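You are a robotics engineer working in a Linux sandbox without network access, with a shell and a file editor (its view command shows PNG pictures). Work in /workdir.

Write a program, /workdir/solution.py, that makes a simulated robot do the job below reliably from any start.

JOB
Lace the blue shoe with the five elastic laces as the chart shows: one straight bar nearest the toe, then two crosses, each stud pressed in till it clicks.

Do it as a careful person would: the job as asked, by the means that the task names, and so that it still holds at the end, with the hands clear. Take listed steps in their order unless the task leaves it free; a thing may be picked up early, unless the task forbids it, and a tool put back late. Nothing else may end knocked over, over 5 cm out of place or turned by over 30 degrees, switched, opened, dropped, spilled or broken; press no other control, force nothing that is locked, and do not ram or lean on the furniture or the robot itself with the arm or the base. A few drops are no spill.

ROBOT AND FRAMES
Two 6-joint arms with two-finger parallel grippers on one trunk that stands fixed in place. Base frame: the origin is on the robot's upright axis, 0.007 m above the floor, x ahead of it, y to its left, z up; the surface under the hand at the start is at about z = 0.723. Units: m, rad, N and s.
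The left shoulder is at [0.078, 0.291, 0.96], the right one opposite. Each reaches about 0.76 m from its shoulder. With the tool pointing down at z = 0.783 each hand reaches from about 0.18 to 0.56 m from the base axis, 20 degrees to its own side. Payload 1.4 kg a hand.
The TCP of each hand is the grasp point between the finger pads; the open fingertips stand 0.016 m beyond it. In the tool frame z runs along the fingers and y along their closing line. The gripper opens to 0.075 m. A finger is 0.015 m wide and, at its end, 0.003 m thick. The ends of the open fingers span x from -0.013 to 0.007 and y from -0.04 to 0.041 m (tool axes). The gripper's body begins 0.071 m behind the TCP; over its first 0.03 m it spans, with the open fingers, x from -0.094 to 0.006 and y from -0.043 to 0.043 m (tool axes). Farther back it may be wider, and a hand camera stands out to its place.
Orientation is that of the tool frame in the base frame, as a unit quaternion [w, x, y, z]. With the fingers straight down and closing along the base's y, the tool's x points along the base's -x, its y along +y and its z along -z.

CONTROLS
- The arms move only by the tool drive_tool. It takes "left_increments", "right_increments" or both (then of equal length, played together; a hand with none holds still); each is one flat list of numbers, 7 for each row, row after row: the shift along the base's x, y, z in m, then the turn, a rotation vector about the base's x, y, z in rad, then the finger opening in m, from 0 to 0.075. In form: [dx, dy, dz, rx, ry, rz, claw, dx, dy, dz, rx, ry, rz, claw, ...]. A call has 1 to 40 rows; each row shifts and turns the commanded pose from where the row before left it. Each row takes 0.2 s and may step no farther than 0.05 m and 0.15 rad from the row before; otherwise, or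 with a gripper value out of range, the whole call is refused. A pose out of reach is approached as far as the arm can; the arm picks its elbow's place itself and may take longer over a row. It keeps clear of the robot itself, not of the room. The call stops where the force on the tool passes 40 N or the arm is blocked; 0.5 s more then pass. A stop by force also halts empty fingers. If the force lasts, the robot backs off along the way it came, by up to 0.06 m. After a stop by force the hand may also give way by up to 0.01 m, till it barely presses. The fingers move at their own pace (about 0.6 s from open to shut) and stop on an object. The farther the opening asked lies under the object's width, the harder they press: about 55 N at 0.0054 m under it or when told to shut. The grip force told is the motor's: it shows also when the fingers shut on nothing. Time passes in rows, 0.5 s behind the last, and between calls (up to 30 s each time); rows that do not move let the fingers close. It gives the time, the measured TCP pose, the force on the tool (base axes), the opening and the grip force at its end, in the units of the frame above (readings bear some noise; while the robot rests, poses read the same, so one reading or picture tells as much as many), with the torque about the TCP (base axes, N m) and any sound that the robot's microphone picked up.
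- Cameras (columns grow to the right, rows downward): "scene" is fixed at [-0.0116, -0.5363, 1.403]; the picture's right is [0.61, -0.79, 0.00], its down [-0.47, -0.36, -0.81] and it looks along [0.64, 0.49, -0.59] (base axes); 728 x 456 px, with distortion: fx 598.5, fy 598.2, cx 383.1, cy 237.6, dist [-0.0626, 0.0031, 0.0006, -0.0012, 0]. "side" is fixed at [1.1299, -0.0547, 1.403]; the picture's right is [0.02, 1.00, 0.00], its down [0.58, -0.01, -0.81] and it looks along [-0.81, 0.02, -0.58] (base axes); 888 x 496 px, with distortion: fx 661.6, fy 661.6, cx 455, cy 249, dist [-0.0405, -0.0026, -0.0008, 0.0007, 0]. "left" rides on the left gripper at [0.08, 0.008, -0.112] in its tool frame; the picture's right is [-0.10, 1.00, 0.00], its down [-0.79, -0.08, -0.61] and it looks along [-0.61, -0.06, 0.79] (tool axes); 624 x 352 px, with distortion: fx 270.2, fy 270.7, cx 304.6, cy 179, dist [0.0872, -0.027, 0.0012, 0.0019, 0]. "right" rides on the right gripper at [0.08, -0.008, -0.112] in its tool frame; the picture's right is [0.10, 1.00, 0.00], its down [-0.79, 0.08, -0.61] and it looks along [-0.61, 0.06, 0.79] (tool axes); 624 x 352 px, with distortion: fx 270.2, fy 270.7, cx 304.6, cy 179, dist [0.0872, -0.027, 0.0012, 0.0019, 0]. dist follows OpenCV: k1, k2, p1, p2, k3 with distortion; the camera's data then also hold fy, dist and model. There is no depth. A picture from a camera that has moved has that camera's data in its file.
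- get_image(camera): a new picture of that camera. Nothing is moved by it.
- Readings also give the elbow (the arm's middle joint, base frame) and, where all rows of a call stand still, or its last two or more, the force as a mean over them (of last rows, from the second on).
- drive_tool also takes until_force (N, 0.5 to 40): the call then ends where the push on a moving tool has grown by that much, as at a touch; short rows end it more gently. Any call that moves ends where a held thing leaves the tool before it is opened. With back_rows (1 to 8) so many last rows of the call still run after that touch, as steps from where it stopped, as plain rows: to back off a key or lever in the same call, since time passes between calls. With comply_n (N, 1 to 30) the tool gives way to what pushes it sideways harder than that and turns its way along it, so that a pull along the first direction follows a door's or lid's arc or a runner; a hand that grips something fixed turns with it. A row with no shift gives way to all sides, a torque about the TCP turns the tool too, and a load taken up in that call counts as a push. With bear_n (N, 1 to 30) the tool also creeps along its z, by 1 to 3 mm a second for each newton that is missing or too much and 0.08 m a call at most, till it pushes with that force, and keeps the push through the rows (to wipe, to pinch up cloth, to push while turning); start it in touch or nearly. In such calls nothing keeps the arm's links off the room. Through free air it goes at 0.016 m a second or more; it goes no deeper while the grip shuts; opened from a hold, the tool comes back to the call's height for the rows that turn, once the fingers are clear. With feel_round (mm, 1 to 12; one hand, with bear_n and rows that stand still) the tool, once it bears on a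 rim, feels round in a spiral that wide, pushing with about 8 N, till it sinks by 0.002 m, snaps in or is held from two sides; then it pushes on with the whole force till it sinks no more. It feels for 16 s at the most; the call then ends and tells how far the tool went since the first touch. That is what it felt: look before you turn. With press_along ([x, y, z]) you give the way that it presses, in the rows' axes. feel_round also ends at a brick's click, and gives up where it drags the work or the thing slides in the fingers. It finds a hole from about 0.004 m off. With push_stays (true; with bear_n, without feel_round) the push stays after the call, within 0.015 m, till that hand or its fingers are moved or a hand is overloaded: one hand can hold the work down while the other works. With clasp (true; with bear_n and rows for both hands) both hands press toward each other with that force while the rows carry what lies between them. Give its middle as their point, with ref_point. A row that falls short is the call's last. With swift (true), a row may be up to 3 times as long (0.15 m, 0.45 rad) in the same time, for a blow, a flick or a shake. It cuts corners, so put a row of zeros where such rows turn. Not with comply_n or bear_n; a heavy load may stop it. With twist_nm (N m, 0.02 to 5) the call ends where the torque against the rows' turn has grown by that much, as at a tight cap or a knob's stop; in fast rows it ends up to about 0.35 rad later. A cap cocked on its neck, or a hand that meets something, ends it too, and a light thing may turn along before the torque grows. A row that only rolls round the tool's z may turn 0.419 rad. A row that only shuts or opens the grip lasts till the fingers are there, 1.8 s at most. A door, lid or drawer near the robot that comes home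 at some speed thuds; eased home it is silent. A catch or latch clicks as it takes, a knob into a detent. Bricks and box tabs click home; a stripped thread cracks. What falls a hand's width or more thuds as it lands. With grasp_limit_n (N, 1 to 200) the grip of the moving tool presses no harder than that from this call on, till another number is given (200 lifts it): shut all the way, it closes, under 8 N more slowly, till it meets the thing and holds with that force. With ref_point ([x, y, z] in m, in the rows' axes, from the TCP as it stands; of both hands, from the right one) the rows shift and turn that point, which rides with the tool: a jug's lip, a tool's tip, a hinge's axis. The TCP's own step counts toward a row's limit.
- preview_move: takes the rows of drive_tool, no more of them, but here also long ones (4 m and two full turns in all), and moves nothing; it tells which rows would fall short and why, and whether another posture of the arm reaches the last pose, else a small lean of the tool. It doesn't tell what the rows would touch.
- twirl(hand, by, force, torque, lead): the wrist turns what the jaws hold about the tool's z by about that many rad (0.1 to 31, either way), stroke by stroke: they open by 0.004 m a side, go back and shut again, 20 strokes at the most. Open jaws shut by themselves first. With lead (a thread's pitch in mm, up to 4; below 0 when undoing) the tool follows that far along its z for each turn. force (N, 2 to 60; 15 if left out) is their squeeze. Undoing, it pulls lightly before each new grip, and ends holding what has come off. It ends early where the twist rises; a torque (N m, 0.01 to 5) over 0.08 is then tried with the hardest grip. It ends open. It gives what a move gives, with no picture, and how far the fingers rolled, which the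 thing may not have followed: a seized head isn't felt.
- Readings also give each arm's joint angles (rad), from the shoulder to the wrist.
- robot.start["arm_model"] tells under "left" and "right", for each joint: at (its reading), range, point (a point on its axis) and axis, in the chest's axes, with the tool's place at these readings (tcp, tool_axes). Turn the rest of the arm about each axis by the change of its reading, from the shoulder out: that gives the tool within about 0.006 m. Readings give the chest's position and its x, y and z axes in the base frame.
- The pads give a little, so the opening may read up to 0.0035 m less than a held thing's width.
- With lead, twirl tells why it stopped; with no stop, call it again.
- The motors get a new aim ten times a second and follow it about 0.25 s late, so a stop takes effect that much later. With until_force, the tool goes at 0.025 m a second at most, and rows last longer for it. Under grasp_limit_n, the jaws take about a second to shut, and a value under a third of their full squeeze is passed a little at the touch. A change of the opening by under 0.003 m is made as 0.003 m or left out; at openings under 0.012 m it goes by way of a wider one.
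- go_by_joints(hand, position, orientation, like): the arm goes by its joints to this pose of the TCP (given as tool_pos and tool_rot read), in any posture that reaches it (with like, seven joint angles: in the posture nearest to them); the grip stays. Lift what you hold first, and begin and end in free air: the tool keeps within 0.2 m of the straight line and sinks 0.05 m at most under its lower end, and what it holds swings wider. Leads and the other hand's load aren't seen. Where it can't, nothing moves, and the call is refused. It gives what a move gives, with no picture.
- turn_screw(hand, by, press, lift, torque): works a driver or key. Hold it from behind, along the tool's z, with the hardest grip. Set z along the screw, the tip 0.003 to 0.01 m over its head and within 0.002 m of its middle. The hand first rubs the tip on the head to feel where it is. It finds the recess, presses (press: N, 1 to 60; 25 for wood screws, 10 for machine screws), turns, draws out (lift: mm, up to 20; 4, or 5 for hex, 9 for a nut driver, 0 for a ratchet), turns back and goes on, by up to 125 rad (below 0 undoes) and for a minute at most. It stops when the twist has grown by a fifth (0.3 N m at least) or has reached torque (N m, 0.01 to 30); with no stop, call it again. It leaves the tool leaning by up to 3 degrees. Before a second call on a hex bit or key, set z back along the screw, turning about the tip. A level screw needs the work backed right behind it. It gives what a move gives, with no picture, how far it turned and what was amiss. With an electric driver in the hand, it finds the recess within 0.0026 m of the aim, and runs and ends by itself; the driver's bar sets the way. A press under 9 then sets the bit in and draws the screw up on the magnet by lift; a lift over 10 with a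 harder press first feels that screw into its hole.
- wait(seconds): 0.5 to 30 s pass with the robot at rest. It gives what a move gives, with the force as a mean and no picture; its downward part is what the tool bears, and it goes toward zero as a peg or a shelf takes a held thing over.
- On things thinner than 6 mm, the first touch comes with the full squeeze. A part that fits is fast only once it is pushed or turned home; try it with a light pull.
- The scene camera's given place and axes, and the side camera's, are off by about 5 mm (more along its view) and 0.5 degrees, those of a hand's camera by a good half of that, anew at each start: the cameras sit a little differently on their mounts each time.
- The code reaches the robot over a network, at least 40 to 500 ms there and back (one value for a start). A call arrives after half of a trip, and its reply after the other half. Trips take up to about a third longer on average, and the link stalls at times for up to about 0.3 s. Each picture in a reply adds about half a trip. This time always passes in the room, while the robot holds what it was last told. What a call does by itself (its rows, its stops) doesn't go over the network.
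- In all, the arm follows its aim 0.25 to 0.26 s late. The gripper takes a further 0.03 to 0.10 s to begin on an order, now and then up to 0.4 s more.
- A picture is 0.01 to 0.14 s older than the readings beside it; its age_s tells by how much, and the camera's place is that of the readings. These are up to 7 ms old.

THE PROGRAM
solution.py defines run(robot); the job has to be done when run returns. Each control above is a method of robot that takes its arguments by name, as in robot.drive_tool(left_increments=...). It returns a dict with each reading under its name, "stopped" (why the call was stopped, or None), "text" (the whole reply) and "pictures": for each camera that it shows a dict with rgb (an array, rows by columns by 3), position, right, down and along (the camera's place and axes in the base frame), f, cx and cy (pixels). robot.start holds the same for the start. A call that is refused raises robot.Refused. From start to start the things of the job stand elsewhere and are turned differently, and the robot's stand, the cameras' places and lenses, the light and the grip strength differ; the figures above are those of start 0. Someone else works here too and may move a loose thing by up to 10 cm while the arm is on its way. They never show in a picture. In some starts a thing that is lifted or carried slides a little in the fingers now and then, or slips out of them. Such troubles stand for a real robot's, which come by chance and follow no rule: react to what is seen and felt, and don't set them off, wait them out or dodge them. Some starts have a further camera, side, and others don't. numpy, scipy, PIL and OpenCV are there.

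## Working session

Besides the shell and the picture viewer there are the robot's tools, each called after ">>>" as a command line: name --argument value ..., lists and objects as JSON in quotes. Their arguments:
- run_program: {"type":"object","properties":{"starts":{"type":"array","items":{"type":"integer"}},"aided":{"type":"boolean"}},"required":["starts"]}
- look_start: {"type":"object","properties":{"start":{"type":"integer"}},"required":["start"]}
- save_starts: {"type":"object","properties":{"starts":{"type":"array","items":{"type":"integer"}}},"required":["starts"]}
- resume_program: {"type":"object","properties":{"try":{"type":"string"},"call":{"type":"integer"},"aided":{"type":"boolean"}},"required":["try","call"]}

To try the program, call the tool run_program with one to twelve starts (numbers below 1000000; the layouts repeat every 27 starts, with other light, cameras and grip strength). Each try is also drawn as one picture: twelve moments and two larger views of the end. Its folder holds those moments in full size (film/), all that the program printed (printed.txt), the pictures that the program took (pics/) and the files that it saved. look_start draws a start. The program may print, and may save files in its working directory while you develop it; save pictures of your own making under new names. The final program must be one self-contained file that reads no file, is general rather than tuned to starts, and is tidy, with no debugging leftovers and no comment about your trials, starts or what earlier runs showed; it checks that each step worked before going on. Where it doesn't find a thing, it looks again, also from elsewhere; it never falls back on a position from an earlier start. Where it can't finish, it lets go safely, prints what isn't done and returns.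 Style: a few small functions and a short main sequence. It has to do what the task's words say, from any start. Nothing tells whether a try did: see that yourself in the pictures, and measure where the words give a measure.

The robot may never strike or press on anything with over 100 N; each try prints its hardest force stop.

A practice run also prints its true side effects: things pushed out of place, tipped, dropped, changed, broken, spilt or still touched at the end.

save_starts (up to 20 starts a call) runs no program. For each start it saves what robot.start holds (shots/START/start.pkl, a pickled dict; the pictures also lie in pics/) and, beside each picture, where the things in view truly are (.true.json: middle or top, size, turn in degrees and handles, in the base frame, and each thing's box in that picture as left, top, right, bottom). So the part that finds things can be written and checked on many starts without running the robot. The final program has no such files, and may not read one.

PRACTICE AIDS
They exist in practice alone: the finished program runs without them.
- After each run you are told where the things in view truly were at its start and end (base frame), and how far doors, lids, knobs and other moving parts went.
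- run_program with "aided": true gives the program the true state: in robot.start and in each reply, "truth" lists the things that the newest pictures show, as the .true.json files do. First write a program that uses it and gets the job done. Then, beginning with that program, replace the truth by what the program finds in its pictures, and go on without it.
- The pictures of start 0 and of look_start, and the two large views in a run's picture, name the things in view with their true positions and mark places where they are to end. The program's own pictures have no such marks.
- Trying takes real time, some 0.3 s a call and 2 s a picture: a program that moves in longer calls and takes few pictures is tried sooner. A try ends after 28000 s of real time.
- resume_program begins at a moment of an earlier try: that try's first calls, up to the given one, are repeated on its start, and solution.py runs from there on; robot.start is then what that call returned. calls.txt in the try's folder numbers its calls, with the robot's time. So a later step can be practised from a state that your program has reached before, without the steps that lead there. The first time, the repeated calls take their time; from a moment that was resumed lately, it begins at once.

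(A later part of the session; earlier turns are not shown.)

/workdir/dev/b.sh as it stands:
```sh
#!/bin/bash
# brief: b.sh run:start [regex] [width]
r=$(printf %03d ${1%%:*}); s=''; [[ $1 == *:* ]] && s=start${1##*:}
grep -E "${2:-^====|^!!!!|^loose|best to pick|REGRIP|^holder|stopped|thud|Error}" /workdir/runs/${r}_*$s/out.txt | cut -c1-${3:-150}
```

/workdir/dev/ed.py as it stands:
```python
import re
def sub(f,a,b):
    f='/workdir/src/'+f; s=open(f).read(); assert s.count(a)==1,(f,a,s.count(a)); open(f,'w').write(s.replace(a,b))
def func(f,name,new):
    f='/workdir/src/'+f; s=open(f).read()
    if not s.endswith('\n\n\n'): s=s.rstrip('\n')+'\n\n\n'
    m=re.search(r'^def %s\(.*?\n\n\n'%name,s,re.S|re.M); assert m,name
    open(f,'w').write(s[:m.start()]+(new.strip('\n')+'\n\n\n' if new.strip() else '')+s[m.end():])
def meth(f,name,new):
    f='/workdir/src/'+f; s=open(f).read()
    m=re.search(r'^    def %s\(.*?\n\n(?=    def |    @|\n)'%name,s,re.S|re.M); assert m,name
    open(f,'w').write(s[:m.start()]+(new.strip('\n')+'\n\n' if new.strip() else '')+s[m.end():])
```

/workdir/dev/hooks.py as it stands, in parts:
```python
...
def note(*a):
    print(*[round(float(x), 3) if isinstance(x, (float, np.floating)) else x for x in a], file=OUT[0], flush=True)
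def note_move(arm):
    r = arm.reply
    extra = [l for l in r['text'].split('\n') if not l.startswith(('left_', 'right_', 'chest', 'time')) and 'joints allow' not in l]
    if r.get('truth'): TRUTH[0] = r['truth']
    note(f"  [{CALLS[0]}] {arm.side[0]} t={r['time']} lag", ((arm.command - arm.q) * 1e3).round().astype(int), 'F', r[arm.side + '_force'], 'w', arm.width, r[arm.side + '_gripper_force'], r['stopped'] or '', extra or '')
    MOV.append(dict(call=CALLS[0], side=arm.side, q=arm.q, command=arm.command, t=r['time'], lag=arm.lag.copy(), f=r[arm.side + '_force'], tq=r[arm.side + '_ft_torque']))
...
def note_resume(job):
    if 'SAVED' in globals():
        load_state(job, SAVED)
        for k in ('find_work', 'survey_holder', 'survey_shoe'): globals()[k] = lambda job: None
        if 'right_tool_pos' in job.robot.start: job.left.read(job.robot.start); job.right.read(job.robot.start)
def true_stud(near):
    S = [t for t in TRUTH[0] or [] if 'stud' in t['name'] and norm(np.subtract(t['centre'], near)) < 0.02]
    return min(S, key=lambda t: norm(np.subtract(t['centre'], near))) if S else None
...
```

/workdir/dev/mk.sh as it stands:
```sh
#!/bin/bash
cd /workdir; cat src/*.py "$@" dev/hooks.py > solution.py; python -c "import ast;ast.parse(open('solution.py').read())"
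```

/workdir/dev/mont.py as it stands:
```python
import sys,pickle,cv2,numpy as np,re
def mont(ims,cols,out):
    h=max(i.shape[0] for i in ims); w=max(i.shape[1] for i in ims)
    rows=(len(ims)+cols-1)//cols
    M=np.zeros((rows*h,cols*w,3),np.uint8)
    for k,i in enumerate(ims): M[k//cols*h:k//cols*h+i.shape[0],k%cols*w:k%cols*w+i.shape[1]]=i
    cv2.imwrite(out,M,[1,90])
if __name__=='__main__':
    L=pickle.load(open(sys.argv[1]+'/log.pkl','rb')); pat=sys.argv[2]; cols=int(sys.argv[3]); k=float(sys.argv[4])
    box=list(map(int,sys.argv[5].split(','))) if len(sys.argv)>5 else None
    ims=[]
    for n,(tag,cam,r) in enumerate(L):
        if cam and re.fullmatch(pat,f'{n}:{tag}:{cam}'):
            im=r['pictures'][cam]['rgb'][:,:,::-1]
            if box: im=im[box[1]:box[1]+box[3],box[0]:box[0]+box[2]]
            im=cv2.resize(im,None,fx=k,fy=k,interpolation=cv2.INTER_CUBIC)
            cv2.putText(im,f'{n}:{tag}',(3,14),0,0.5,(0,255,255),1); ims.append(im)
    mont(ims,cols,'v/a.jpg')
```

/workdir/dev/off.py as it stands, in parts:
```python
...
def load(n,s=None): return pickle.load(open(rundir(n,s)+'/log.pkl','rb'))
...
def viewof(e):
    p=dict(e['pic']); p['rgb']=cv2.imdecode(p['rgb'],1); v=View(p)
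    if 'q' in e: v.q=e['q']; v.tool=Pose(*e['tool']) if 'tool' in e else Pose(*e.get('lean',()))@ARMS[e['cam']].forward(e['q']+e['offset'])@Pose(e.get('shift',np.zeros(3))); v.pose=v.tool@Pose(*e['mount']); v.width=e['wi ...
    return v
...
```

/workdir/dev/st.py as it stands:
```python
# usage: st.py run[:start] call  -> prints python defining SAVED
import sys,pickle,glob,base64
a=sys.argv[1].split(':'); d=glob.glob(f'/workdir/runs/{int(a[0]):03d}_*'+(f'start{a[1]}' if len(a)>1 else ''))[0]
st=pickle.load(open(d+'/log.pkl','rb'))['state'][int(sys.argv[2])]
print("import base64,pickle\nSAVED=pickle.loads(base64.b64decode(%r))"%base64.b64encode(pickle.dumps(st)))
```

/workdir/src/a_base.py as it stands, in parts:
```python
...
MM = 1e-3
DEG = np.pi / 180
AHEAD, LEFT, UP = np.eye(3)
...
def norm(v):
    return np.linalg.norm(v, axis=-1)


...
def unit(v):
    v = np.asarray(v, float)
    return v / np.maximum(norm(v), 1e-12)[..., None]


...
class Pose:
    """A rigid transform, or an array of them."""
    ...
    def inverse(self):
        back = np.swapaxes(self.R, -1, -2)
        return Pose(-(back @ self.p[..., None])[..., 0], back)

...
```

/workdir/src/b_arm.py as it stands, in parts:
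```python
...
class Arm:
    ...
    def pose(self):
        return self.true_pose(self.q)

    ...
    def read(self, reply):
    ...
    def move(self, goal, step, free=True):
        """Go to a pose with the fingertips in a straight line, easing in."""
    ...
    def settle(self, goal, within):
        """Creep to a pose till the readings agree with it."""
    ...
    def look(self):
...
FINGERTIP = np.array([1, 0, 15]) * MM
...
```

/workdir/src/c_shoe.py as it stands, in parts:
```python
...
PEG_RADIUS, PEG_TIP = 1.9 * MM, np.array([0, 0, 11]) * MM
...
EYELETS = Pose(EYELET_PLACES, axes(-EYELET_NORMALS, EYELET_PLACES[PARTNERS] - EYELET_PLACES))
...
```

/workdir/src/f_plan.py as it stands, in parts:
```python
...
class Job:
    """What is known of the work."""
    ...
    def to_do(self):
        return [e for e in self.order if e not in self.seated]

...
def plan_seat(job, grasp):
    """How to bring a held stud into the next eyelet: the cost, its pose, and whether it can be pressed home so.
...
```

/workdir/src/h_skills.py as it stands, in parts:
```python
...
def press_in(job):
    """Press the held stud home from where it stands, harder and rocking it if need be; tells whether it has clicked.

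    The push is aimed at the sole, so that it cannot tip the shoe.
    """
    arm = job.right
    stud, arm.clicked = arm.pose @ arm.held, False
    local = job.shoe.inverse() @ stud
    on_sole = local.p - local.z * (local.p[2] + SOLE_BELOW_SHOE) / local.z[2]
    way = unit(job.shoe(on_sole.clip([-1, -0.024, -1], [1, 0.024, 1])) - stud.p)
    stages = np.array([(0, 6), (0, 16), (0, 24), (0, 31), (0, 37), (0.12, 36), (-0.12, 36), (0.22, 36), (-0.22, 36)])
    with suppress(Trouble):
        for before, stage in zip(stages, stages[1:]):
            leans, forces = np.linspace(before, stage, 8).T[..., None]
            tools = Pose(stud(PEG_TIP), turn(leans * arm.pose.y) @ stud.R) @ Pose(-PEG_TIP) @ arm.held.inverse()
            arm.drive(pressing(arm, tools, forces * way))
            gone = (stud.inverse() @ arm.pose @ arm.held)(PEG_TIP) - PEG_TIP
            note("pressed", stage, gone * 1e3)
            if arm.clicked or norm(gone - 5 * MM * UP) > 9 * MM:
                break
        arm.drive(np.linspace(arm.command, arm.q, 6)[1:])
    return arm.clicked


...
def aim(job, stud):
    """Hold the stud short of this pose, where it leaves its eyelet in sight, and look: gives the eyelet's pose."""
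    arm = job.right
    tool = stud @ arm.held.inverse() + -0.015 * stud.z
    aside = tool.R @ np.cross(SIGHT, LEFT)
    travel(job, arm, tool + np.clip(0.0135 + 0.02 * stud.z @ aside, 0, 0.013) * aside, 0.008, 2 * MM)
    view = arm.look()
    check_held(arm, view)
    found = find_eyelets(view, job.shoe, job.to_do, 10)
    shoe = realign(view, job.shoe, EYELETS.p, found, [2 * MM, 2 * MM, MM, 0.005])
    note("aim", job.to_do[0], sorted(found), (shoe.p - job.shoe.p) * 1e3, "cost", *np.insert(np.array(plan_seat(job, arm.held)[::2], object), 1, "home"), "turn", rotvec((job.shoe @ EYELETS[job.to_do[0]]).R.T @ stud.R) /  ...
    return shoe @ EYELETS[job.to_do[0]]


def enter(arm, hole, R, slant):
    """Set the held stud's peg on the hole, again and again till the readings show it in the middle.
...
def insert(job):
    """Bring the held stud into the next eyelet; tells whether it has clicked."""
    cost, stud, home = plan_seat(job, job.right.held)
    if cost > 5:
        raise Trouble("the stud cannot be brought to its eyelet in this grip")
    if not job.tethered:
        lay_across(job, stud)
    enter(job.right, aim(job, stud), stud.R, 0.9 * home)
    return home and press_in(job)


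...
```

```bash
cd /workdir && dev/b.sh 37 "^aim|^entered|^pressed|ERR|^held" 130 | awk '/^held/{h=$0;next} /ERR/{e=$0;next} /^aim/{print h; print e} {print}' | cut -c1-110
```

```text
held [ 2.11  0.   16.81] [-0. -0.  1.] 0.208 moved 0.4
   ERR true-believed [-3.88  1.07  1.06] tilt 28 vs 26
aim 5 [1, 2, 5, 7] [-0.1  -0.26 -0.02] cost 0.116 home True turn [0. 0. 0.]
entered [0.35 0.84 0.4 ] -2.558
pressed [ 0. 16.] [0.05 0.27 0.79]
pressed [ 0. 24.] [0.38 0.38 5.08]
held [ 1.05  0.   16.66] [0.34 0.   0.94] 0.412 moved 0.4
   ERR true-believed [-1.76 -1.73 -1.43] tilt 22 vs 27
aim 0 [0] [0.2  1.6  0.27] cost 0.275 home True turn [0. 0. 0.]
entered [-0.98 -3.63  2.67] -2.479
entered [ 0.36 -3.04  2.02] -2.193
entered [ 0.05 -2.92  1.99] -1.85
entered [ 0.01 -3.4   2.33] -1.78
entered [-0.13 -3.32  2.3 ] -1.537
entered [-0.47 -1.97  1.44] -1.327
pressed [ 0. 16.] [ 0.26 -1.    0.66]
pressed [ 0. 24.] [ 0.12 -1.72  1.46]
pressed [ 0. 31.] [ 0.04 -4.5   4.45]
pressed [ 0. 37.] [-0.37 -6.    5.79]
pressed [ 0.12 36.  ] [-0.25 -6.11  5.41]
pressed [-0.12 36.  ] [-0.68 -3.22  6.7 ]
pressed [ 0.22 36.  ] [ 0.05 -4.64  3.94]
pressed [-0.22 36.  ] [1.05 3.74 4.65]
held [ 1.56  0.   15.47] [0.5  0.   0.87] 0.406 moved 0.4
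   ERR true-believed [-2.09  0.61 -0.28] tilt 32 vs 28
aim 0 [0] [ 0.02 -0.55  0.06] cost 0.514 home True turn [ 0.  6. -0.]
entered [-0.57 -0.69  0.57] 0.819
pressed [ 0. 16.] [-0.11 -1.19  0.51]
pressed [ 0. 24.] [ 0.23 -2.69  1.7 ]
pressed [ 0. 31.] [ 0.04 -7.29  5.9 ]
pressed [ 0. 37.] [ 0.5  -8.25  7.1 ]
pressed [ 0.12 36.  ] [ 0.84 -8.4   6.92]
pressed [-0.12 36.  ] [ 0.55 -6.34  6.95]
pressed [ 0.22 36.  ] [ 1.72 -8.89  5.51]
held [ 1.06  0.   15.2 ] [ 0.17 -0.    0.98] 0.337 moved 0.2
   ERR true-believed [-1.38  0.56 -1.36] tilt 20 vs 27
aim 0 [0, 3] [ 0.33 -0.45  0.17] cost 0.071 home True turn [0. 0. 0.]
entered [ 0.18  0.5  -0.3 ] 0.972
pressed [ 0. 16.] [-0.55 -0.58  1.35]
pressed [ 0. 24.] [ 0.24 -0.95  4.84]
held [ 2.08  0.   16.4 ] [-0.09  0.    1.  ] 0.285 moved 0.2
   ERR true-believed [-2.87  1.89  1.49] tilt 33 vs 34
aim 7 [6, 7, 9] [-0.07  0.27 -0.15] cost 0.072 home True turn [0. 0. 0.]
entered [0.5  0.14 0.  ] -2.144
pressed [ 0. 16.] [ 0.81 -0.11  1.74]
pressed [ 0. 24.] [ 1.72 -0.54  3.6 ]
pressed [ 0. 31.] [2.06 0.1  6.83]
held [ 0.65  0.   15.31] [-0.71 -0.    0.71] 0.375 moved -0.2
   ERR true-believed [-0.46  1.74 -0.57] tilt 27 vs 23
aim 1 [3, 4, 6, 8] [0.02 0.38 0.15] cost 1.765 home False turn [ -2.62 -19.89  14.85]
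entered [ 0.63  0.83 -0.  ] -1.006
held [ 1.17 -0.   15.81] [ 0. -0.  1.] 0.321 moved 0.0
   ERR true-believed [-1.83  0.15 -1.1 ] tilt 31 vs 31
aim 1 [1, 6] [0.21 0.25 0.16] cost 0.033 home True turn [0. 0. 0.]
entered [-0.22 -0.02  0.06] -0.083
pressed [ 0. 16.] [-0.26 -0.23  1.5 ]
pressed [ 0. 24.] [-0.25 -0.71  5.27]
held [ 1.93  0.   16.11] [-0.  0.  1.] 0.274 moved 0.6
   ERR true-believed [-3.97  0.33  1.89] tilt 31 vs 31
aim 6 [2, 3, 6] [ 0.17  0.01 -0.03] cost 0.17 home True turn [0. 0. 0.]
entered [0.65 0.8  0.29] -2.047
pressed [ 0. 16.] [0.13 0.55 1.76]
pressed [ 0. 24.] [-0.27  0.89  5.48]
held [ 4.84  0.   17.61] [ 0.77 -0.    0.64] 0.5 moved 0.0
   ERR true-believed [-1.78  0.34 -0.09] tilt 12 vs 14
aim 2 [] [0. 0. 0.] cost 1.484 home False turn [20. -0. -0.]
entered [-0.54  1.02  0.  ] 1.76
held [ 0.53  0.   15.99] [-0.  0.  1.] 0.327 moved 0.2
   ERR true-believed [-1.92 -0.01 -0.7 ] tilt 32 vs 35
aim 2 [2] [-1.29 -1.78 -0.7 ] cost 0.056 home True turn [0. 0. 0.]
entered [ 0.13 -0.59  0.28] -0.928
pressed [ 0. 16.] [ 0.24 -0.26  2.91]
held [ 2.94  0.   17.88] [-0.  0.  1.] 0.276 moved 0.4
   ERR true-believed [-4.03  1.88  1.76] tilt 49 vs 48
aim 9 [8] [-0.46  0.34 -0.34] cost 0.262 home True turn [0. 0. 0.]
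entered [-0.34 -0.04  0.02] -2.136
pressed [ 0. 16.] [0.43 1.68 3.11]
pressed [ 0. 24.] [-1.47  6.14  7.96]
pressed [ 0. 31.] [-2.3   7.91 10.45]
```

```bash
cd /workdir && cat >> dev/hooks.py <<'E'
def true_shoe():
    for t in TRUTH[0] or []:
        if 'tongue' in t['name']: STATE['shoe'] = (t['pivot'], t['axis'])
    if 'shoe' not in STATE: return None
    p, a = STATE['shoe']; y = -unit(a); x = unit(np.cross(y, UP))
    return Pose(p, np.stack([x, y, np.cross(x, y)], -1))
def note_peg(job):
    shoe, t = true_shoe(), true_stud(job.right.pose(FINGERTIP + 3 * MM * UP))
    if shoe is None or not t: return
    hole = shoe @ EYELETS[job.to_do[0]]
    mine = (job.shoe @ EYELETS[job.to_do[0]]).inverse() @ job.right.pose @ job.right.held if job.right.held is not None else Pose()
    note('   PEG true', hole.inverse()(np.array(t['centre'])) * 1e3 + [0, 0, 8], 'mine', mine(3 * MM * UP) * 1e3 + [0, 0, 8], 'tilt', t['tilt'], 'of', round(np.arccos(-hole.z[2]) / DEG), 'yaw', t['yaw'], 'of', round(np.arctan2(-hole.x[1], -hole.x[0]) / DEG), 'shoe', (shoe.p * 1e3).round(), 'w', job.right.width)
E
python - <<'E'
exec(open('/workdir/dev/ed.py').read())
sub('h_skills.py','''            note("pressed", stage, gone * 1e3)
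''','''            note("pressed", stage, gone * 1e3)
            note_peg(job)
''')
sub('h_skills.py','''    return home and press_in(job)''','''    note_peg(job)
    return home and press_in(job)''')
sub('h_skills.py','''    return shoe @ EYELETS[job.to_do[0]]
''','''    note_peg(job)
    return shoe @ EYELETS[job.to_do[0]]
''')
E
cat > /tmp/x.py <<'E'

def run(robot):
    job = Job(robot); note_resume(job)
    insert(job)
    note_peg(job); job.right.look()
E
python dev/st.py 37 120 > /tmp/st.py; dev/mk.sh /tmp/st.py /tmp/x.py; dev/b.sh 37 "^====" | head -40 | tr '\n' ' '
```

```text
==== STATE 48 seated [] ==== STATE 66 seated [] ==== STATE 88 seated [] ==== STATE 102 seated [5] ==== STATE 120 seated [5] ==== STATE 159 seated [5] ==== STATE 182 seated [5] ==== STATE 201 seated [5] ==== STATE 218 seated [5] ==== STATE 231 seated [5, 0] ==== STATE 246 seated [5, 0] ==== STATE 264 seated [5, 0] ==== STATE 280 seated [5, 0, 7] ==== STATE 302 seated [5, 0, 7] ==== STATE 313 seated [5, 0, 7] ==== STATE 332 seated [5, 0, 7] ==== STATE 346 seated [5, 0, 7, 1] ==== STATE 364 seated [5, 0, 7, 1] ==== STATE 382 seated [5, 0, 7, 1] ==== STATE 396 seated [5, 0, 7, 1, 6] ==== STATE 433 seated [5, 0, 7, 1, 6] ==== STATE 450 seated [5, 0, 7, 1, 6] ==== STATE 462 seated [5, 0, 7, 1, 6] ==== STATE 482 seated [5, 0, 7, 1, 6] ==== STATE 494 seated [5, 0, 7, 1, 6, 2] ==== STATE 511 seated [5, 0, 7, 1, 6, 2] ==== STATE 533 seated [5, 0, 7, 1, 6, 2] ==== STATE 578 seated [5, 0, 7, 1, 6, 2] ==== STATE 610 seated [5, 0, 7, 1, 6, 2] ==== STATE 642 seated [5, 0, 7, 1, 6, 2] ==== STATE 674 seated [5, 0, 7, 1, 6, 2] 
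```

>>> resume_program --try "037_start40" --call 120 --aided true

```text
start 40: the program ran to its end; ended at 316 s after 14 calls; force stops 0; side effects: elastic a is still touched; picture: runs/038_start40/film.png
truly, at the start (base frame, m): orange elastic lace middle [0.676, 0.137, 0.752]; lace stud middle [0.646, 0.145, 0.752], turned -106.0 degrees; lace stud middle [0.706, 0.128, 0.752], turned 74.0 degrees; orange elastic lace middle [0.665, 0.097, 0.752]; lace stud middle [0.635, 0.105, 0.752], turned -106.0 degrees; lace stud middle [0.694, 0.088, 0.752], turned 74.0 degrees; orange elastic lace middle [0.653, 0.056, 0.752]; lace stud middle [0.623, 0.065, 0.752], turned -106.0 degrees; lace stud middle [0.683, 0.048, 0.752], turned 74.0 degrees; orange elastic lace middle [0.641, 0.016, 0.752]; lace stud middle [0.612, 0.024, 0.752], turned -106.0 degrees; lace stud middle [0.671, 0.007, 0.752], turned 74.0 degrees; orange elastic lace middle [0.63, -0.025, 0.752]; lace stud middle [0.6, -0.016, 0.752], turned -106.0 degrees; lace stud middle [0.659, -0.033, 0.752], turned 74.0 degrees; blue shoe tongue middle [0.519, -0.367, 0.836], turned to -6.5 degrees (shut -43.0, open 0.0)
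truly, at the end (base frame, m): orange elastic lace middle [0.468, -0.357, 0.829]; lace stud middle [0.469, -0.378, 0.83], turned -17.0 degrees; lace stud middle [0.479, -0.335, 0.83], turned 166.0 degrees; orange elastic lace middle [0.664, 0.097, 0.752]; lace stud middle [0.635, 0.105, 0.752], turned -106.0 degrees; lace stud middle [0.694, 0.088, 0.752], turned 74.0 degrees; orange elastic lace middle [0.653, 0.056, 0.752]; lace stud middle [0.623, 0.065, 0.752], turned -106.0 degrees; lace stud middle [0.683, 0.048, 0.752], turned 74.0 degrees; orange elastic lace middle [0.641, 0.016, 0.752]; lace stud middle [0.611, 0.024, 0.752], turned -106.0 degrees; lace stud middle [0.671, 0.007, 0.752], turned 74.0 degrees; orange elastic lace middle [0.63, -0.025, 0.752]; lace stud middle [0.6, -0.016, 0.752], turned -106.0 degrees; lace stud middle [0.659, -0.033, 0.752], turned 74.0 degrees; blue shoe tongue middle [0.52, -0.367, 0.836], turned to -6.5 degrees (shut -43.0, open 0.0)
truly, parts that move: blue shoe tongue turns from -43 (shut) to 0 (open) degrees: -6.5 at the start, -6.5 to -6.5 on the way, -6.5 at the end
```

```bash
cd /workdir && dev/b.sh 38 "^aim|^entered|^pressed|PEG|^held|^  \[.*lag .*(5[0-9]|[6-9][0-9]|1[0-9][0-9])[] ].* F|Error" 150
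```

```text
held [ 0.88  0.   16.56] [0.34 0.   0.94] 0.375 moved 0.2
aim 0 [0] [0.21 0.43 0.2 ] cost 0.265 home True turn [0. 0. 0.]
   PEG true [  2.38  -1.39 -12.02] mine [  2.88  -0.02 -11.03] tilt 22 of 27 yaw -16.0 of -100 shoe [ 467. -355.  814.] w 0.01
  [6] r t=303.0 lag [ 18  49 -27 -50  21   9] F [-17.9, 1.1, 10.7] w 0.01 49.2  
entered [-0.38 -2.45  1.75] -2.047
entered [-0.97 -0.59  0.58] 2.0
   PEG true [-0.7   0.13  1.77] mine [-0.2   0.68  3.14] tilt 26 of 27 yaw -17.0 of -100 shoe [ 467. -355.  814.] w 0.01
  [12] r t=314.6 lag [ 8 50 27 69  6 -2] F [-3.5, 0.1, 10.3] w 0.01 49.9  ['heard: snap']
pressed [ 0. 16.] [ 0.05 -0.77  2.69]
   PEG true [ 0.23 -0.06  4.03] mine [-0.15 -0.09  5.82] tilt 26 of 27 yaw -17.0 of -100 shoe [ 467. -355.  814.] w 0.01
   PEG true [ 0.23 -0.06  4.03] mine [-0.4   1.88  4.58] tilt 26 of 27 yaw -17.0 of -100 shoe [ 467. -355.  814.] w 0.01
```

```bash
cd /workdir && grep -l "feel_round\|bear_n" -r dev bak runs/*/*.py runs/*/calls.txt 2>/dev/null | head -20; grep -h "feel_round\|bear_n" -r dev/*.py | cut -c1-220 | head; ls runs/008_start7; grep -h "feel" runs/0*/printed.txt runs/0*/out.txt | cut -c1-330 | head -20
```

```text
calls.txt
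film
film.png
log.pkl
mov.pkl
pics
printed.txt
solution.py
```

```bash
cd /workdir && cat > /tmp/x.py <<'E'

def run(robot):
    job = Job(robot); note_resume(job); arm = job.right
    cost, stud, home = plan_seat(job, arm.held)
    hole = aim(job, stud)
    tool = Pose(hole(MM * np.array([2.0, 2.0, -3])), stud.R) @ Pose(-PEG_TIP) @ arm.held.inverse()
    arm.settle(tool, 1 * MM); note_peg(job)
    for n in (12, 25):
        r = robot.drive_tool(right_increments=([0] * 6 + [arm.claw]) * 5, bear_n=n, feel_round=4, press_along=hole.z.tolist())
        arm.read(r); note_move(arm); note(r['text'][-600:]); note_peg(job); arm.look()
        if arm.clicked: break
E
dev/mk.sh /tmp/st.py /tmp/x.py
```

```text
(no output)
```

>>> resume_program --try "037_start40" --call 120 --aided true

```text
start 40: the program ran to its end; ended at 337 s after 10 calls; force stops 0; side effects: elastic a is still touched; picture: runs/039_start40/film.png
truly, at the start (base frame, m): orange elastic lace middle [0.676, 0.137, 0.752]; lace stud middle [0.646, 0.145, 0.752], turned -106.0 degrees; lace stud middle [0.706, 0.128, 0.752], turned 74.0 degrees; orange elastic lace middle [0.665, 0.097, 0.752]; lace stud middle [0.635, 0.105, 0.752], turned -106.0 degrees; lace stud middle [0.694, 0.088, 0.752], turned 74.0 degrees; orange elastic lace middle [0.653, 0.056, 0.752]; lace stud middle [0.623, 0.065, 0.752], turned -106.0 degrees; lace stud middle [0.683, 0.048, 0.752], turned 74.0 degrees; orange elastic lace middle [0.641, 0.016, 0.752]; lace stud middle [0.612, 0.024, 0.752], turned -106.0 degrees; lace stud middle [0.671, 0.007, 0.752], turned 74.0 degrees; orange elastic lace middle [0.63, -0.025, 0.752]; lace stud middle [0.6, -0.016, 0.752], turned -106.0 degrees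; lace stud middle [0.659, -0.033, 0.752], turned 74.0 degrees; blue shoe tongue middle [0.519, -0.367, 0.836], turned to -6.5 degrees (shut -43.0, open 0.0)
truly, at the end (base frame, m): orange elastic lace middle [0.472, -0.355, 0.831]; lace stud middle [0.476, -0.375, 0.837], turned -17.0 degrees; lace stud middle [0.481, -0.335, 0.83], turned 166.0 degrees; orange elastic lace middle [0.664, 0.097, 0.752]; lace stud middle [0.635, 0.105, 0.752], turned -106.0 degrees; lace stud middle [0.694, 0.088, 0.752], turned 74.0 degrees; orange elastic lace middle [0.653, 0.056, 0.752]; lace stud middle [0.623, 0.065, 0.752], turned -106.0 degrees; lace stud middle [0.683, 0.048, 0.752], turned 74.0 degrees; orange elastic lace middle [0.641, 0.016, 0.752]; lace stud middle [0.611, 0.024, 0.752], turned -106.0 degrees; lace stud middle [0.671, 0.007, 0.752], turned 74.0 degrees; orange elastic lace middle [0.63, -0.025, 0.752]; lace stud middle [0.6, -0.016, 0.752], turned -106.0 degrees; lace stud middle [0.659, -0.033, 0.752], turned 74.0 degrees; blue shoe tongue middle [0.522, -0.367, 0.835], turned to -6.5 degrees (shut -43.0, open 0.0)
truly, parts that move: blue shoe tongue turns from -43 (shut) to 0 (open) degrees: -6.5 at the start, -6.5 to -6.5 on the way, -6.5 at the end
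```

```bash
cd /workdir && grep -v "^left_\|^chest\|^right_" runs/039_start40/out.txt | cut -c1-420 | tail -22
```

```text
   ERR true-believed [-1.37 -1.43 -1.02] tilt 22 vs 27
aim 0 [0] [0.16 1.11 0.21] cost 0.256 home True turn [0. 0. 0.]
   PEG true [  2.38  -1.39 -12.02] mine [  3.85  -0.16 -11.04] tilt 22 of 27 yaw -16.0 of -100 shoe [ 467. -355.  814.] w 0.01
  [3] r t=296.6 lag [ -1  20 -25 -25 -20  12] F [-9.1, 0.7, 1.2] w 0.01 49.4  
settle [7.59 1.25 0.91] [0.05 7.38 9.59 1.83 2.33 1.17]
  [4] r t=298.4 lag [  2 -24 -17 -23 -18 -10] F [0.4, -0.5, -3.8] w 0.01 49.7  
settle [-2.05 -1.78 -0.88] [-2.88 -3.88 -2.16  0.    0.59 -4.49]
  [5] r t=300.0 lag [ 12  17  20 -12  -7  15] F [0.3, -0.8, 3.6] w 0.01 49.9  
settle [ 1.6  -1.53  1.06] [-4.37  6.88 -2.1  -0.4  -1.46 -1.9 ]
  [6] r t=301.6 lag [ 10 -30  19 -12  12  12] F [4.4, -3.1, -2.6] w 0.01 50.1  
settle [ 1.31 -0.15  0.74] [-0.6   4.17 -0.53  0.02  0.54  1.23]
   PEG true [ 2.45 -0.04 -3.53] mine [ 2.73  1.04 -1.93] tilt 23 of 27 yaw -16.0 of -100 shoe [ 467. -355.  814.] w 0.01
  [7] r t=319.8 lag [-10 -45 -65 193 -13 -10] F [-4.8, 0.5, 10.8] w 0.01 49.4  ['the right tool went since the first touch: [0.0014, 0.0004, -0.0005]']
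t_tool_pos: [0.4624, -0.3756, 0.848]
right joints allow a turn about the tool's z of: [2.269, -1.745]
the right tool went since the first touch: [0.0014, 0.0004, -0.0005]
   PEG true [ 4.59  5.91 -0.37] mine [6.55 7.17 3.28] tilt 28 of 27 yaw -17.0 of -100 shoe [ 468. -355.  814.] w 0.01
  [9] r t=336.7 lag [ -15  -50 -109  289  -25  -10] F [-6.8, 1.3, 10.6] w 0.01 50.0  ['the right tool went since the first touch: [0.0007, 0.0005, -0.0005]']
ht_tool_pos: [0.4627, -0.3753, 0.8472]
right joints allow a turn about the tool's z of: [2.269, -1.745]
the right tool went since the first touch: [0.0007, 0.0005, -0.0005]
   PEG true [4.76 6.79 0.08] mine [6.64 7.89 3.92] tilt 30 of 27 yaw -17.0 of -100 shoe [ 469. -355.  814.] w 0.01
```

```bash
cd /workdir && cat > /tmp/ho.py <<'E'
exec(open('/workdir/dev/off.py').read())
for r,s in [(37,40),(34,36),(34,35),(34,31)]:
    D=load(r,s); L=D['log']
    for i,e in enumerate(L):
        if e['tag'].startswith('close_on<hand_over') and L[i+1]['tag'].startswith('check_held'):
            out=[]
            for f in (L[i-1],e,L[i+1]):
                tool=Pose(*f['tool']); TRUTH[0]=f['truth']
                S=[t for t in f['truth'] if 'stud' in t['name']]; t=min(S,key=lambda t:norm(t['centre']-tool(FINGERTIP)))
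                p,R,sp,sR=f['draw'][0]; b=Pose(sp,sR)
                if f is not L[i+1]: b=tool.inverse()@b
                out.append('%s %s t%d'%((tool.inverse()(np.array(t['centre']))*1e3-[0,0,3]).round(1),(b.p*1e3).round(1),t['tilt']))
            print(r,s,e['call'],' | '.join(out[1:]), 'tool tilt',round(np.arccos(-tool.z[2])/DEG), b.z)
E
python /tmp/ho.py
```

```text
37 40 79 [-0.7  0.1 21.2] [-0.7  1.6 20. ] t95 | [-0.5 -1.6 18.8] [ 1.8  0.  16.6] t85 tool tilt 88 [-0. -0.  1.]
37 40 257 [ 0.2  1.2 20.4] [-0.1  3.4 20.2] t96 | [ 0.3 -1.7 19.4] [ 1.9  0.  16.3] t87 tool tilt 88 [-0.09  0.    1.  ]
37 40 375 [-1.4  0.3 21.8] [-0.5  3.  21. ] t95 | [-0.2 -2.  18.6] [ 1.4  0.  15.8] t86 tool tilt 90 [-0.  0.  1.]
37 40 522 [-1.7 -1.  19.3] [-1.2  0.7 19.3] t96 | [-0.  -1.7 20.8] [ 2.6  0.  17.7] t82 tool tilt 86 [-0.  0.  1.]
34 36 78 [ 1.2 -5.3 17.4] [ 1.4 -0.2 16.5] t96 | [ 1.2 -4.8 17.3] [ 1.4 -0.  16.5] t93 tool tilt 89 [0.01 0.   1.  ]
34 36 156 [-0.6 -4.1 16.4] [ 1.7  1.  15.5] t97 | [-0.3 -5.  17.2] [ 2.2  0.  15.9] t91 tool tilt 90 [0. 0. 1.]
34 36 245 [ 0.7 -4.8 15.9] [ 1.8 -0.  16.4] t96 | [ 0.4 -4.9 16.5] [ 1.9 -0.  16.6] t88 tool tilt 90 [-0.  0.  1.]
34 36 344 [-1.  -4.8 17.4] [ 2.5 -0.3 14.3] t98 | [-0.4 -6.  18.5] [ 3.4 -0.  14.8] t93 tool tilt 85 [-0.08  0.    1.  ]
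34 36 465 [-0.2 -4.  17.1] [ 1.7  0.9 15.8] t98 | [-0.5 -5.5 18.2] [ 2.5  0.  16.4] t92 tool tilt 85 [-0.09  0.    1.  ]
34 35 74 [-0.5  2.5 17.1] [ 0.8 -0.6 16.2] t96 | [-0.3  2.8 17.7] [ 1.3 -0.  16.5] t92 tool tilt 91 [-0. -0.  1.]
34 35 147 [ 14.1 -19.2  71.4] [-5.   0.4 26.2] t96 | [ 2.5  2.7 14. ] [ 1.2  0.  14.6] t7 tool tilt 36 [0.65 0.   0.76]
34 35 172 [-2.6  1.8 17.7] [ 0.5  0.1 16.3] t96 | [-2.9  0.8 19.2] [ 1.4  0.  16.8] t88 tool tilt 91 [ 0.09 -0.    1.  ]
34 35 258 [-0.2  2.2 16.6] [ 1.2  0.1 15.5] t96 | [ 0.9  1.6 16.5] [ 1.9  0.  15.9] t89 tool tilt 92 [ 0.09 -0.    1.  ]
34 35 342 [-0.3  3.  17.3] [ 1.4 -0.3 15.5] t96 | [-0.8  2.8 17. ] [ 1.7 -0.  15.7] t93 tool tilt 89 [0. 0. 1.]
34 31 82 [ 1.7  7.7 18.6] [ 0.9  5.2 17.4] t103 | [ 6.8 -0.5 14.5] [ 1.5  0.  15.6] t5 tool tilt 36 [ 0.65 -0.    0.76]
34 31 106 [ 2.2  5.4 17.7] [ 1.7  2.5 16. ] t101 | [ 7.2  0.3 13.8] [ 1.5  0.  15.6] t6 tool tilt 37 [ 0.65 -0.    0.76]
34 31 126 [ 1.8  4.4 18.7] [ 1.4  0.3 15. ] t100 | [ 4.   3.6 19.3] [ 3.4  0.  16.3] t91 tool tilt 90 [ 0.09 -0.    1.  ]
34 31 245 [-4.1  4.5 18.6] [-2.3  1.6 16.1] t96 | [-4.4  2.6 20.7] [-1.6  0.  16.6] t87 tool tilt 91 [0.08 0.   1.  ]
34 31 359 [-0.1  4.  19.1] [ 0.3  1.2 16.2] t96 | [ 5.4 -0.5 15.4] [ 0.9  0.  15.4] t6 tool tilt 36 [0.64 0.   0.77]
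34 31 379 [ 0.6  3.5 18.2] [ 1.6  0.1 14.6] t100 | [ 0.2  3.2 19.4] [ 2.6  0.  15.2] t87 tool tilt 91 [0. 0. 1.]
34 31 473 [ 2.9  3.  18. ] [ 1.3  0.8 16.2] t99 | [ 2.8  1.4 20.3] [ 2.6  0.  17.1] t84 tool tilt 88 [-0. -0.  1.]
34 31 576 [ 1.9  2.9 18.1] [ 2.1 -0.5 15.4] t96 | [ 2.5  3.8 17.7] [ 2.7 -0.  15.8] t90 tool tilt 91 [ 0.09 -0.    1.  ]
```

```bash
cd /workdir && python - <<'E'
exec(open('/workdir/dev/off.py').read())
ims=[]
for r,s in [(34,36),(34,31),(34,2),(37,40)]:
    L=[e for e in load(r,s)['log'] if 'check_shoe' in e['tag'] and (r!=37 or e['call']<500)]
    v=viewof(L[-1]); im=cv2.resize(v.rgb[70:250,210:410],None,fx=2.2,fy=2.2,interpolation=cv2.INTER_CUBIC).clip(0,255).astype(np.uint8)[:,:,::-1].copy(); ims.append(im)
mont(ims,4,'v/a.jpg')
E
```

```text
(no output)
```

View /workdir/v/a.jpg

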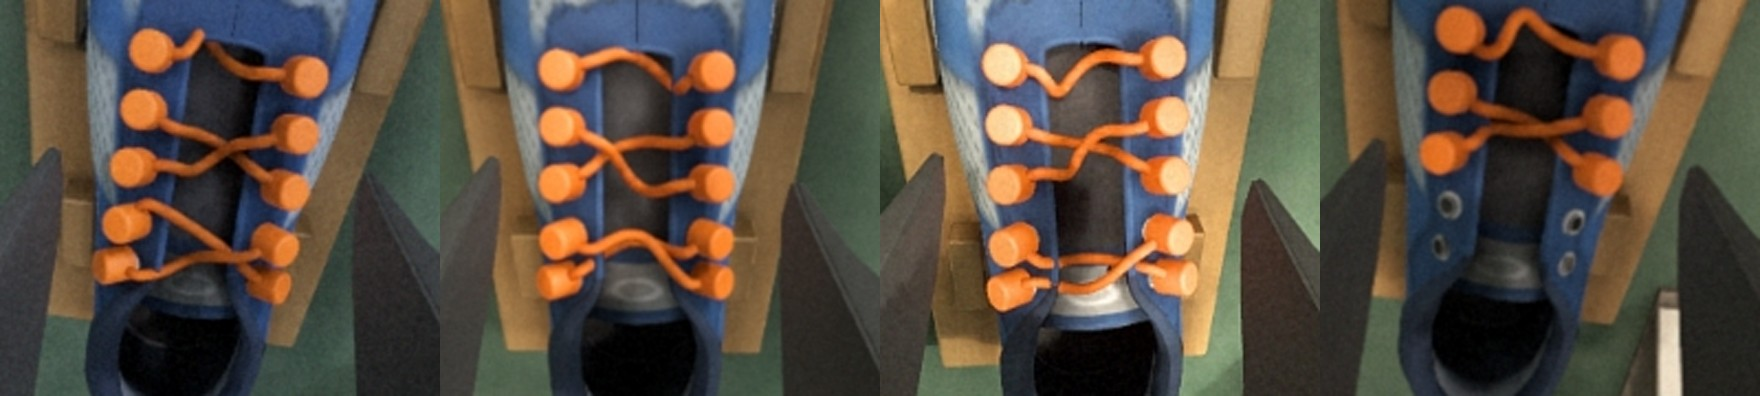

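```bash
cd /workdir && cat > /tmp/x.py <<'E'

def run(robot):
    job = Job(robot); note_resume(job); arm = job.right
    for k in range(5):
        cost, stud, home = plan_seat(job, arm.held)
        hole = aim(job, stud)
        enter(arm, hole, stud.R, 0.9); note_peg(job); arm.look()
        if k < 4: arm.move(arm.pose + -0.012 * hole.z, 0.003, False)
    press_in(job); arm.look()
E
python dev/st.py 37 182 > /tmp/st.py; dev/mk.sh /tmp/st.py /tmp/x.py
```

```text
(no output)
```

>>> resume_program --try "037_start40" --call 182 --aided true

```text
start 40: the program ran to its end; ended at 516 s after 49 calls; force stops 0; side effects: blue shoe is still touched; elastic a is still touched; elastic is still touched; picture: runs/040_start40/film.png
truly, at the start (base frame, m): orange elastic lace middle [0.676, 0.137, 0.752]; lace stud middle [0.646, 0.145, 0.752], turned -106.0 degrees; lace stud middle [0.706, 0.128, 0.752], turned 74.0 degrees; orange elastic lace middle [0.665, 0.097, 0.752]; lace stud middle [0.635, 0.105, 0.752], turned -106.0 degrees; lace stud middle [0.694, 0.088, 0.752], turned 74.0 degrees; orange elastic lace middle [0.653, 0.056, 0.752]; lace stud middle [0.623, 0.065, 0.752], turned -106.0 degrees; lace stud middle [0.683, 0.048, 0.752], turned 74.0 degrees; orange elastic lace middle [0.641, 0.016, 0.752]; lace stud middle [0.612, 0.024, 0.752], turned -106.0 degrees; lace stud middle [0.671, 0.007, 0.752], turned 74.0 degrees; orange elastic lace middle [0.63, -0.025, 0.752]; lace stud middle [0.6, -0.016, 0.752], turned -106.0 degrees; lace stud middle [0.659, -0.033, 0.752], turned 74.0 degrees; blue shoe tongue middle [0.519, -0.367, 0.836], turned to -6.5 degrees (shut -43.0, open 0.0)
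truly, at the end (base frame, m): orange elastic lace middle [0.468, -0.355, 0.829]; lace stud middle [0.467, -0.377, 0.831], turned -28.0 degrees; lace stud middle [0.478, -0.333, 0.83], turned 164.0 degrees; orange elastic lace middle [0.664, 0.097, 0.752]; lace stud middle [0.635, 0.105, 0.752], turned -106.0 degrees; lace stud middle [0.694, 0.088, 0.752], turned 74.0 degrees; orange elastic lace middle [0.653, 0.056, 0.752]; lace stud middle [0.623, 0.065, 0.752], turned -106.0 degrees; lace stud middle [0.683, 0.048, 0.752], turned 74.0 degrees; orange elastic lace middle [0.641, 0.016, 0.752]; lace stud middle [0.611, 0.024, 0.752], turned -106.0 degrees; lace stud middle [0.671, 0.007, 0.752], turned 74.0 degrees; orange elastic lace middle [0.63, -0.025, 0.752]; lace stud middle [0.6, -0.016, 0.752], turned -106.0 degrees; lace stud middle [0.659, -0.033, 0.752], turned 74.0 degrees; blue shoe tongue middle [0.518, -0.367, 0.835], turned to -6.5 degrees (shut -43.0, open 0.0)
truly, parts that move: blue shoe tongue turns from -43 (shut) to 0 (open) degrees: -6.5 at the start, -6.6 to -6.5 on the way, -6.5 at the end
```

```bash
cd /workdir && dev/b.sh 40 "^aim|^entered|^pressed|PEG|^held|snap|Error" 112
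```

```text
held [ 1.56  0.   15.47] [0.5  0.   0.87] 0.439 moved 0.4
aim 0 [] [0. 0. 0.] cost 0.514 home True turn [ 0.  6. -0.]
   PEG true [-3.62 -5.21 -6.78] mine [-3.49 -5.27 -6.52] tilt 32 of 27 yaw -28.0 of -100 shoe [ 469. -355.  814.
entered [-2.35 -1.87  1.59] 0.21
entered [-2.81 -0.12  0.22] 1.049
entered [-0.75  1.69 -1.31] 4.022
entered [ 0.25 -0.45  0.35] 0.853
   PEG true [-0.23  2.09  1.66] mine [-0.54  0.05  2.06] tilt 16 of 27 yaw -26.0 of -101 shoe [ 465. -354.  814.
held [ 1.05  0.   15.16] [0.5  0.   0.87] 0.419 moved -0.6
aim 0 [0, 1] [-0.35  0.55 -0.75] cost 0.531 home True turn [0. 0. 0.]
   PEG true [  0.29   3.82 -10.86] mine [  0.32   0.78 -11.18] tilt 13 of 27 yaw -28.0 of -101 shoe [ 464. -354.
entered [-0.4   0.4  -0.32] 2.408
   PEG true [-0.48  1.02  1.11] mine [-0.    1.16  3.09] tilt 14 of 27 yaw -29.0 of -101 shoe [ 467. -354.  814.
held [ 0.54  0.   14.84] [0.5  0.   0.87] 0.382 moved -0.6
aim 0 [0, 1] [-0.26  0.89 -0.23] cost 0.558 home True turn [ 0.  6. -0.]
   PEG true [-3.05  2.75 -9.55] mine [ -2.46   0.14 -10.34] tilt 17 of 27 yaw -28.0 of -101 shoe [ 464. -353.  8
entered [-0.4  -0.27  0.23] 1.286
   PEG true [-0.53  0.78  2.11] mine [-0.37  0.02  2.39] tilt 17 of 27 yaw -28.0 of -101 shoe [ 466. -354.  814.
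held [ 0.37  0.   14.73] [0.5  0.   0.87] 0.398 moved -0.2
aim 0 [] [0. 0. 0.] cost 0.57 home True turn [ 0.  6. -0.]
   PEG true [-1.77  3.84 -9.98] mine [ -1.14   1.09 -10.12] tilt 17 of 27 yaw -27.0 of -101 shoe [ 464. -353.  8
entered [ 0.17 -0.34  0.26] 0.852
   PEG true [-0.34  1.65  2.56] mine [-0.64  0.18  1.98] tilt 17 of 27 yaw -28.0 of -101 shoe [ 465. -354.  814.
held [ 0.37  0.   14.73] [0.5  0.   0.87] 0.41 moved 0.0
aim 0 [0, 1] [-0.21  0.82 -0.14] cost 0.57 home True turn [ 0.  6. -0.]
   PEG true [ -1.97   2.97 -10.43] mine [ -1.98   0.8  -11.32] tilt 17 of 27 yaw -28.0 of -101 shoe [ 464. -354.
entered [-0.36 -0.56  0.47] 0.447
   PEG true [-0.53  0.78  2.11] mine [-0.43 -0.72  1.91] tilt 17 of 27 yaw -28.0 of -101 shoe [ 465. -354.  814.
pressed [ 0. 16.] [ 0.21 -1.27  0.69]
   PEG true [-0.53  0.78  2.11] mine [-0.15 -1.96  2.56] tilt 17 of 27 yaw -28.0 of -101 shoe [ 465. -354.  814.
pressed [ 0. 24.] [-0.06 -2.81  2.07]
   PEG true [-0.53  0.78  2.11] mine [-0.26 -3.46  3.95] tilt 17 of 27 yaw -28.0 of -101 shoe [ 465. -354.  814.
pressed [ 0. 31.] [ 0.28 -6.3   5.22]
   PEG true [-1.51  1.01  2.1 ] mine [ 0.4  -6.9   7.02] tilt 17 of 27 yaw -28.0 of -101 shoe [ 465. -353.  814.
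  [47] r t=514.1 lag [ 37 111  59 273 -13  -4] F [-7.6, -4.1, 21.1] w 0.011 19.9  ['heard: snap']
pressed [ 0. 37.] [ 0.23 -8.55  7.76]
   PEG true [-0.45  1.22  3.45] mine [ 0.63 -9.12  9.54] tilt 17 of 27 yaw -28.0 of -101 shoe [ 465. -353.  814.
```

```bash
cd /workdir && grep -E "^  \[" runs/040_start40/out.txt | sed -E 's/.*\[([0-9]+)\] r t=([0-9.]+).* w ([0-9.]+) ([0-9.]+).*/\1:\2:\3:\4/' | tr '\n' ' '; echo; echo; grep -E "^  \[(1[0-9][0-9]|2[0-3][0-9])\] r" runs/037_start40/out.txt | sed -E 's/.*\[([0-9]+)\] r t=([0-9.]+).* w ([0-9.]+) ([0-9.]+).*/\1:\3:\4/' | grep -v ":0\.[0-9]$" | tr '\n' ' '; python dev/show.py 40 "aim|run" zoom 4
```

```text
1:434.3:0.01:19.5 3:436.1:0.01:19.5 4:437.8:0.01:19.8 5:439.4:0.01:20.0 6:442.4:0.01:19.7 7:444.2:0.01:19.2 8:445.8:0.01:19.6 9:447.4:0.01:18.9 10:450.4:0.01:19.8 11:452.2:0.01:19.5 12:453.8:0.01:19.5 13:456.8:0.01:19.3 14:458.6:0.01:19.6 15:460.2:0.01:19.6 16:461.8:0.01:19.3 17:464.8:0.01:18.9 19:467.6:0.01:19.0 20:469.6:0.01:19.5 22:471.6:0.01:19.0 23:474.6:0.011:20.0 25:477.4:0.011:19.8 26:479.4:0.011:20.0 28:481.4:0.01:20.4 29:484.4:0.01:19.5 31:487.2:0.01:19.6 32:489.0:0.01:19.7 34:491.0:0.01:19.9 35:492.6:0.01:20.1 36:495.6:0.01:19.5 38:498.4:0.01:19.3 39:500.2:0.01:19.9 41:502.2:0.01:20.6 42:505.2:0.01:19.6 44:507.6:0.01:19.6 45:509.8:0.01:19.3 46:511.9:0.01:19.3 47:514.1:0.011:19.9 48:515.8:0.011:20.2 

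118:0.01:49.5 120:0.01:50.1 121:0.01:49.7 123:0.01:49.9 124:0.01:49.1 125:0.01:49.5 126:0.01:49.8 127:0.01:49.6 128:0.01:49.5 129:0.01:49.8 130:0.01:49.5 131:0.01:49.4 132:0.01:49.8 133:0.01:49.2 134:0.01:49.8 135:0.01:49.8 136:0.01:49.6 137:0.01:49.9 138:0.01:49.6 139:0.01:49.3 140:0.01:49.4 141:0.01:49.5 142:0.01:49.8 143:0.01:49.3 144:0.01:49.6 145:0.01:49.8 146:0.01:49.8 147:0.01:49.7 148:0.01:49.7 149:0.01:50.2 150:0.01:49.9 151:0.01:49.3 152:0.01:50.2 153:0.01:49.9 154:0.01:49.3 180:0.01:19.4 182:0.01:19.3 183:0.01:20.0 185:0.01:19.8 186:0.01:19.9 187:0.01:19.2 188:0.01:20.0 189:0.01:19.6 190:0.01:19.7 191:0.01:19.6 192:0.011:19.5 193:0.011:20.1 194:0.011:19.9 195:0.011:19.7 196:0.011:19.8 216:0.01:50.4 218:0.01:49.6 219:0.01:49.4 221:0.01:49.6 222:0.01:49.5 223:0.01:49.7 224:0.01:50.0 225:0.01:50.0 226:0.01:50.1 11
```

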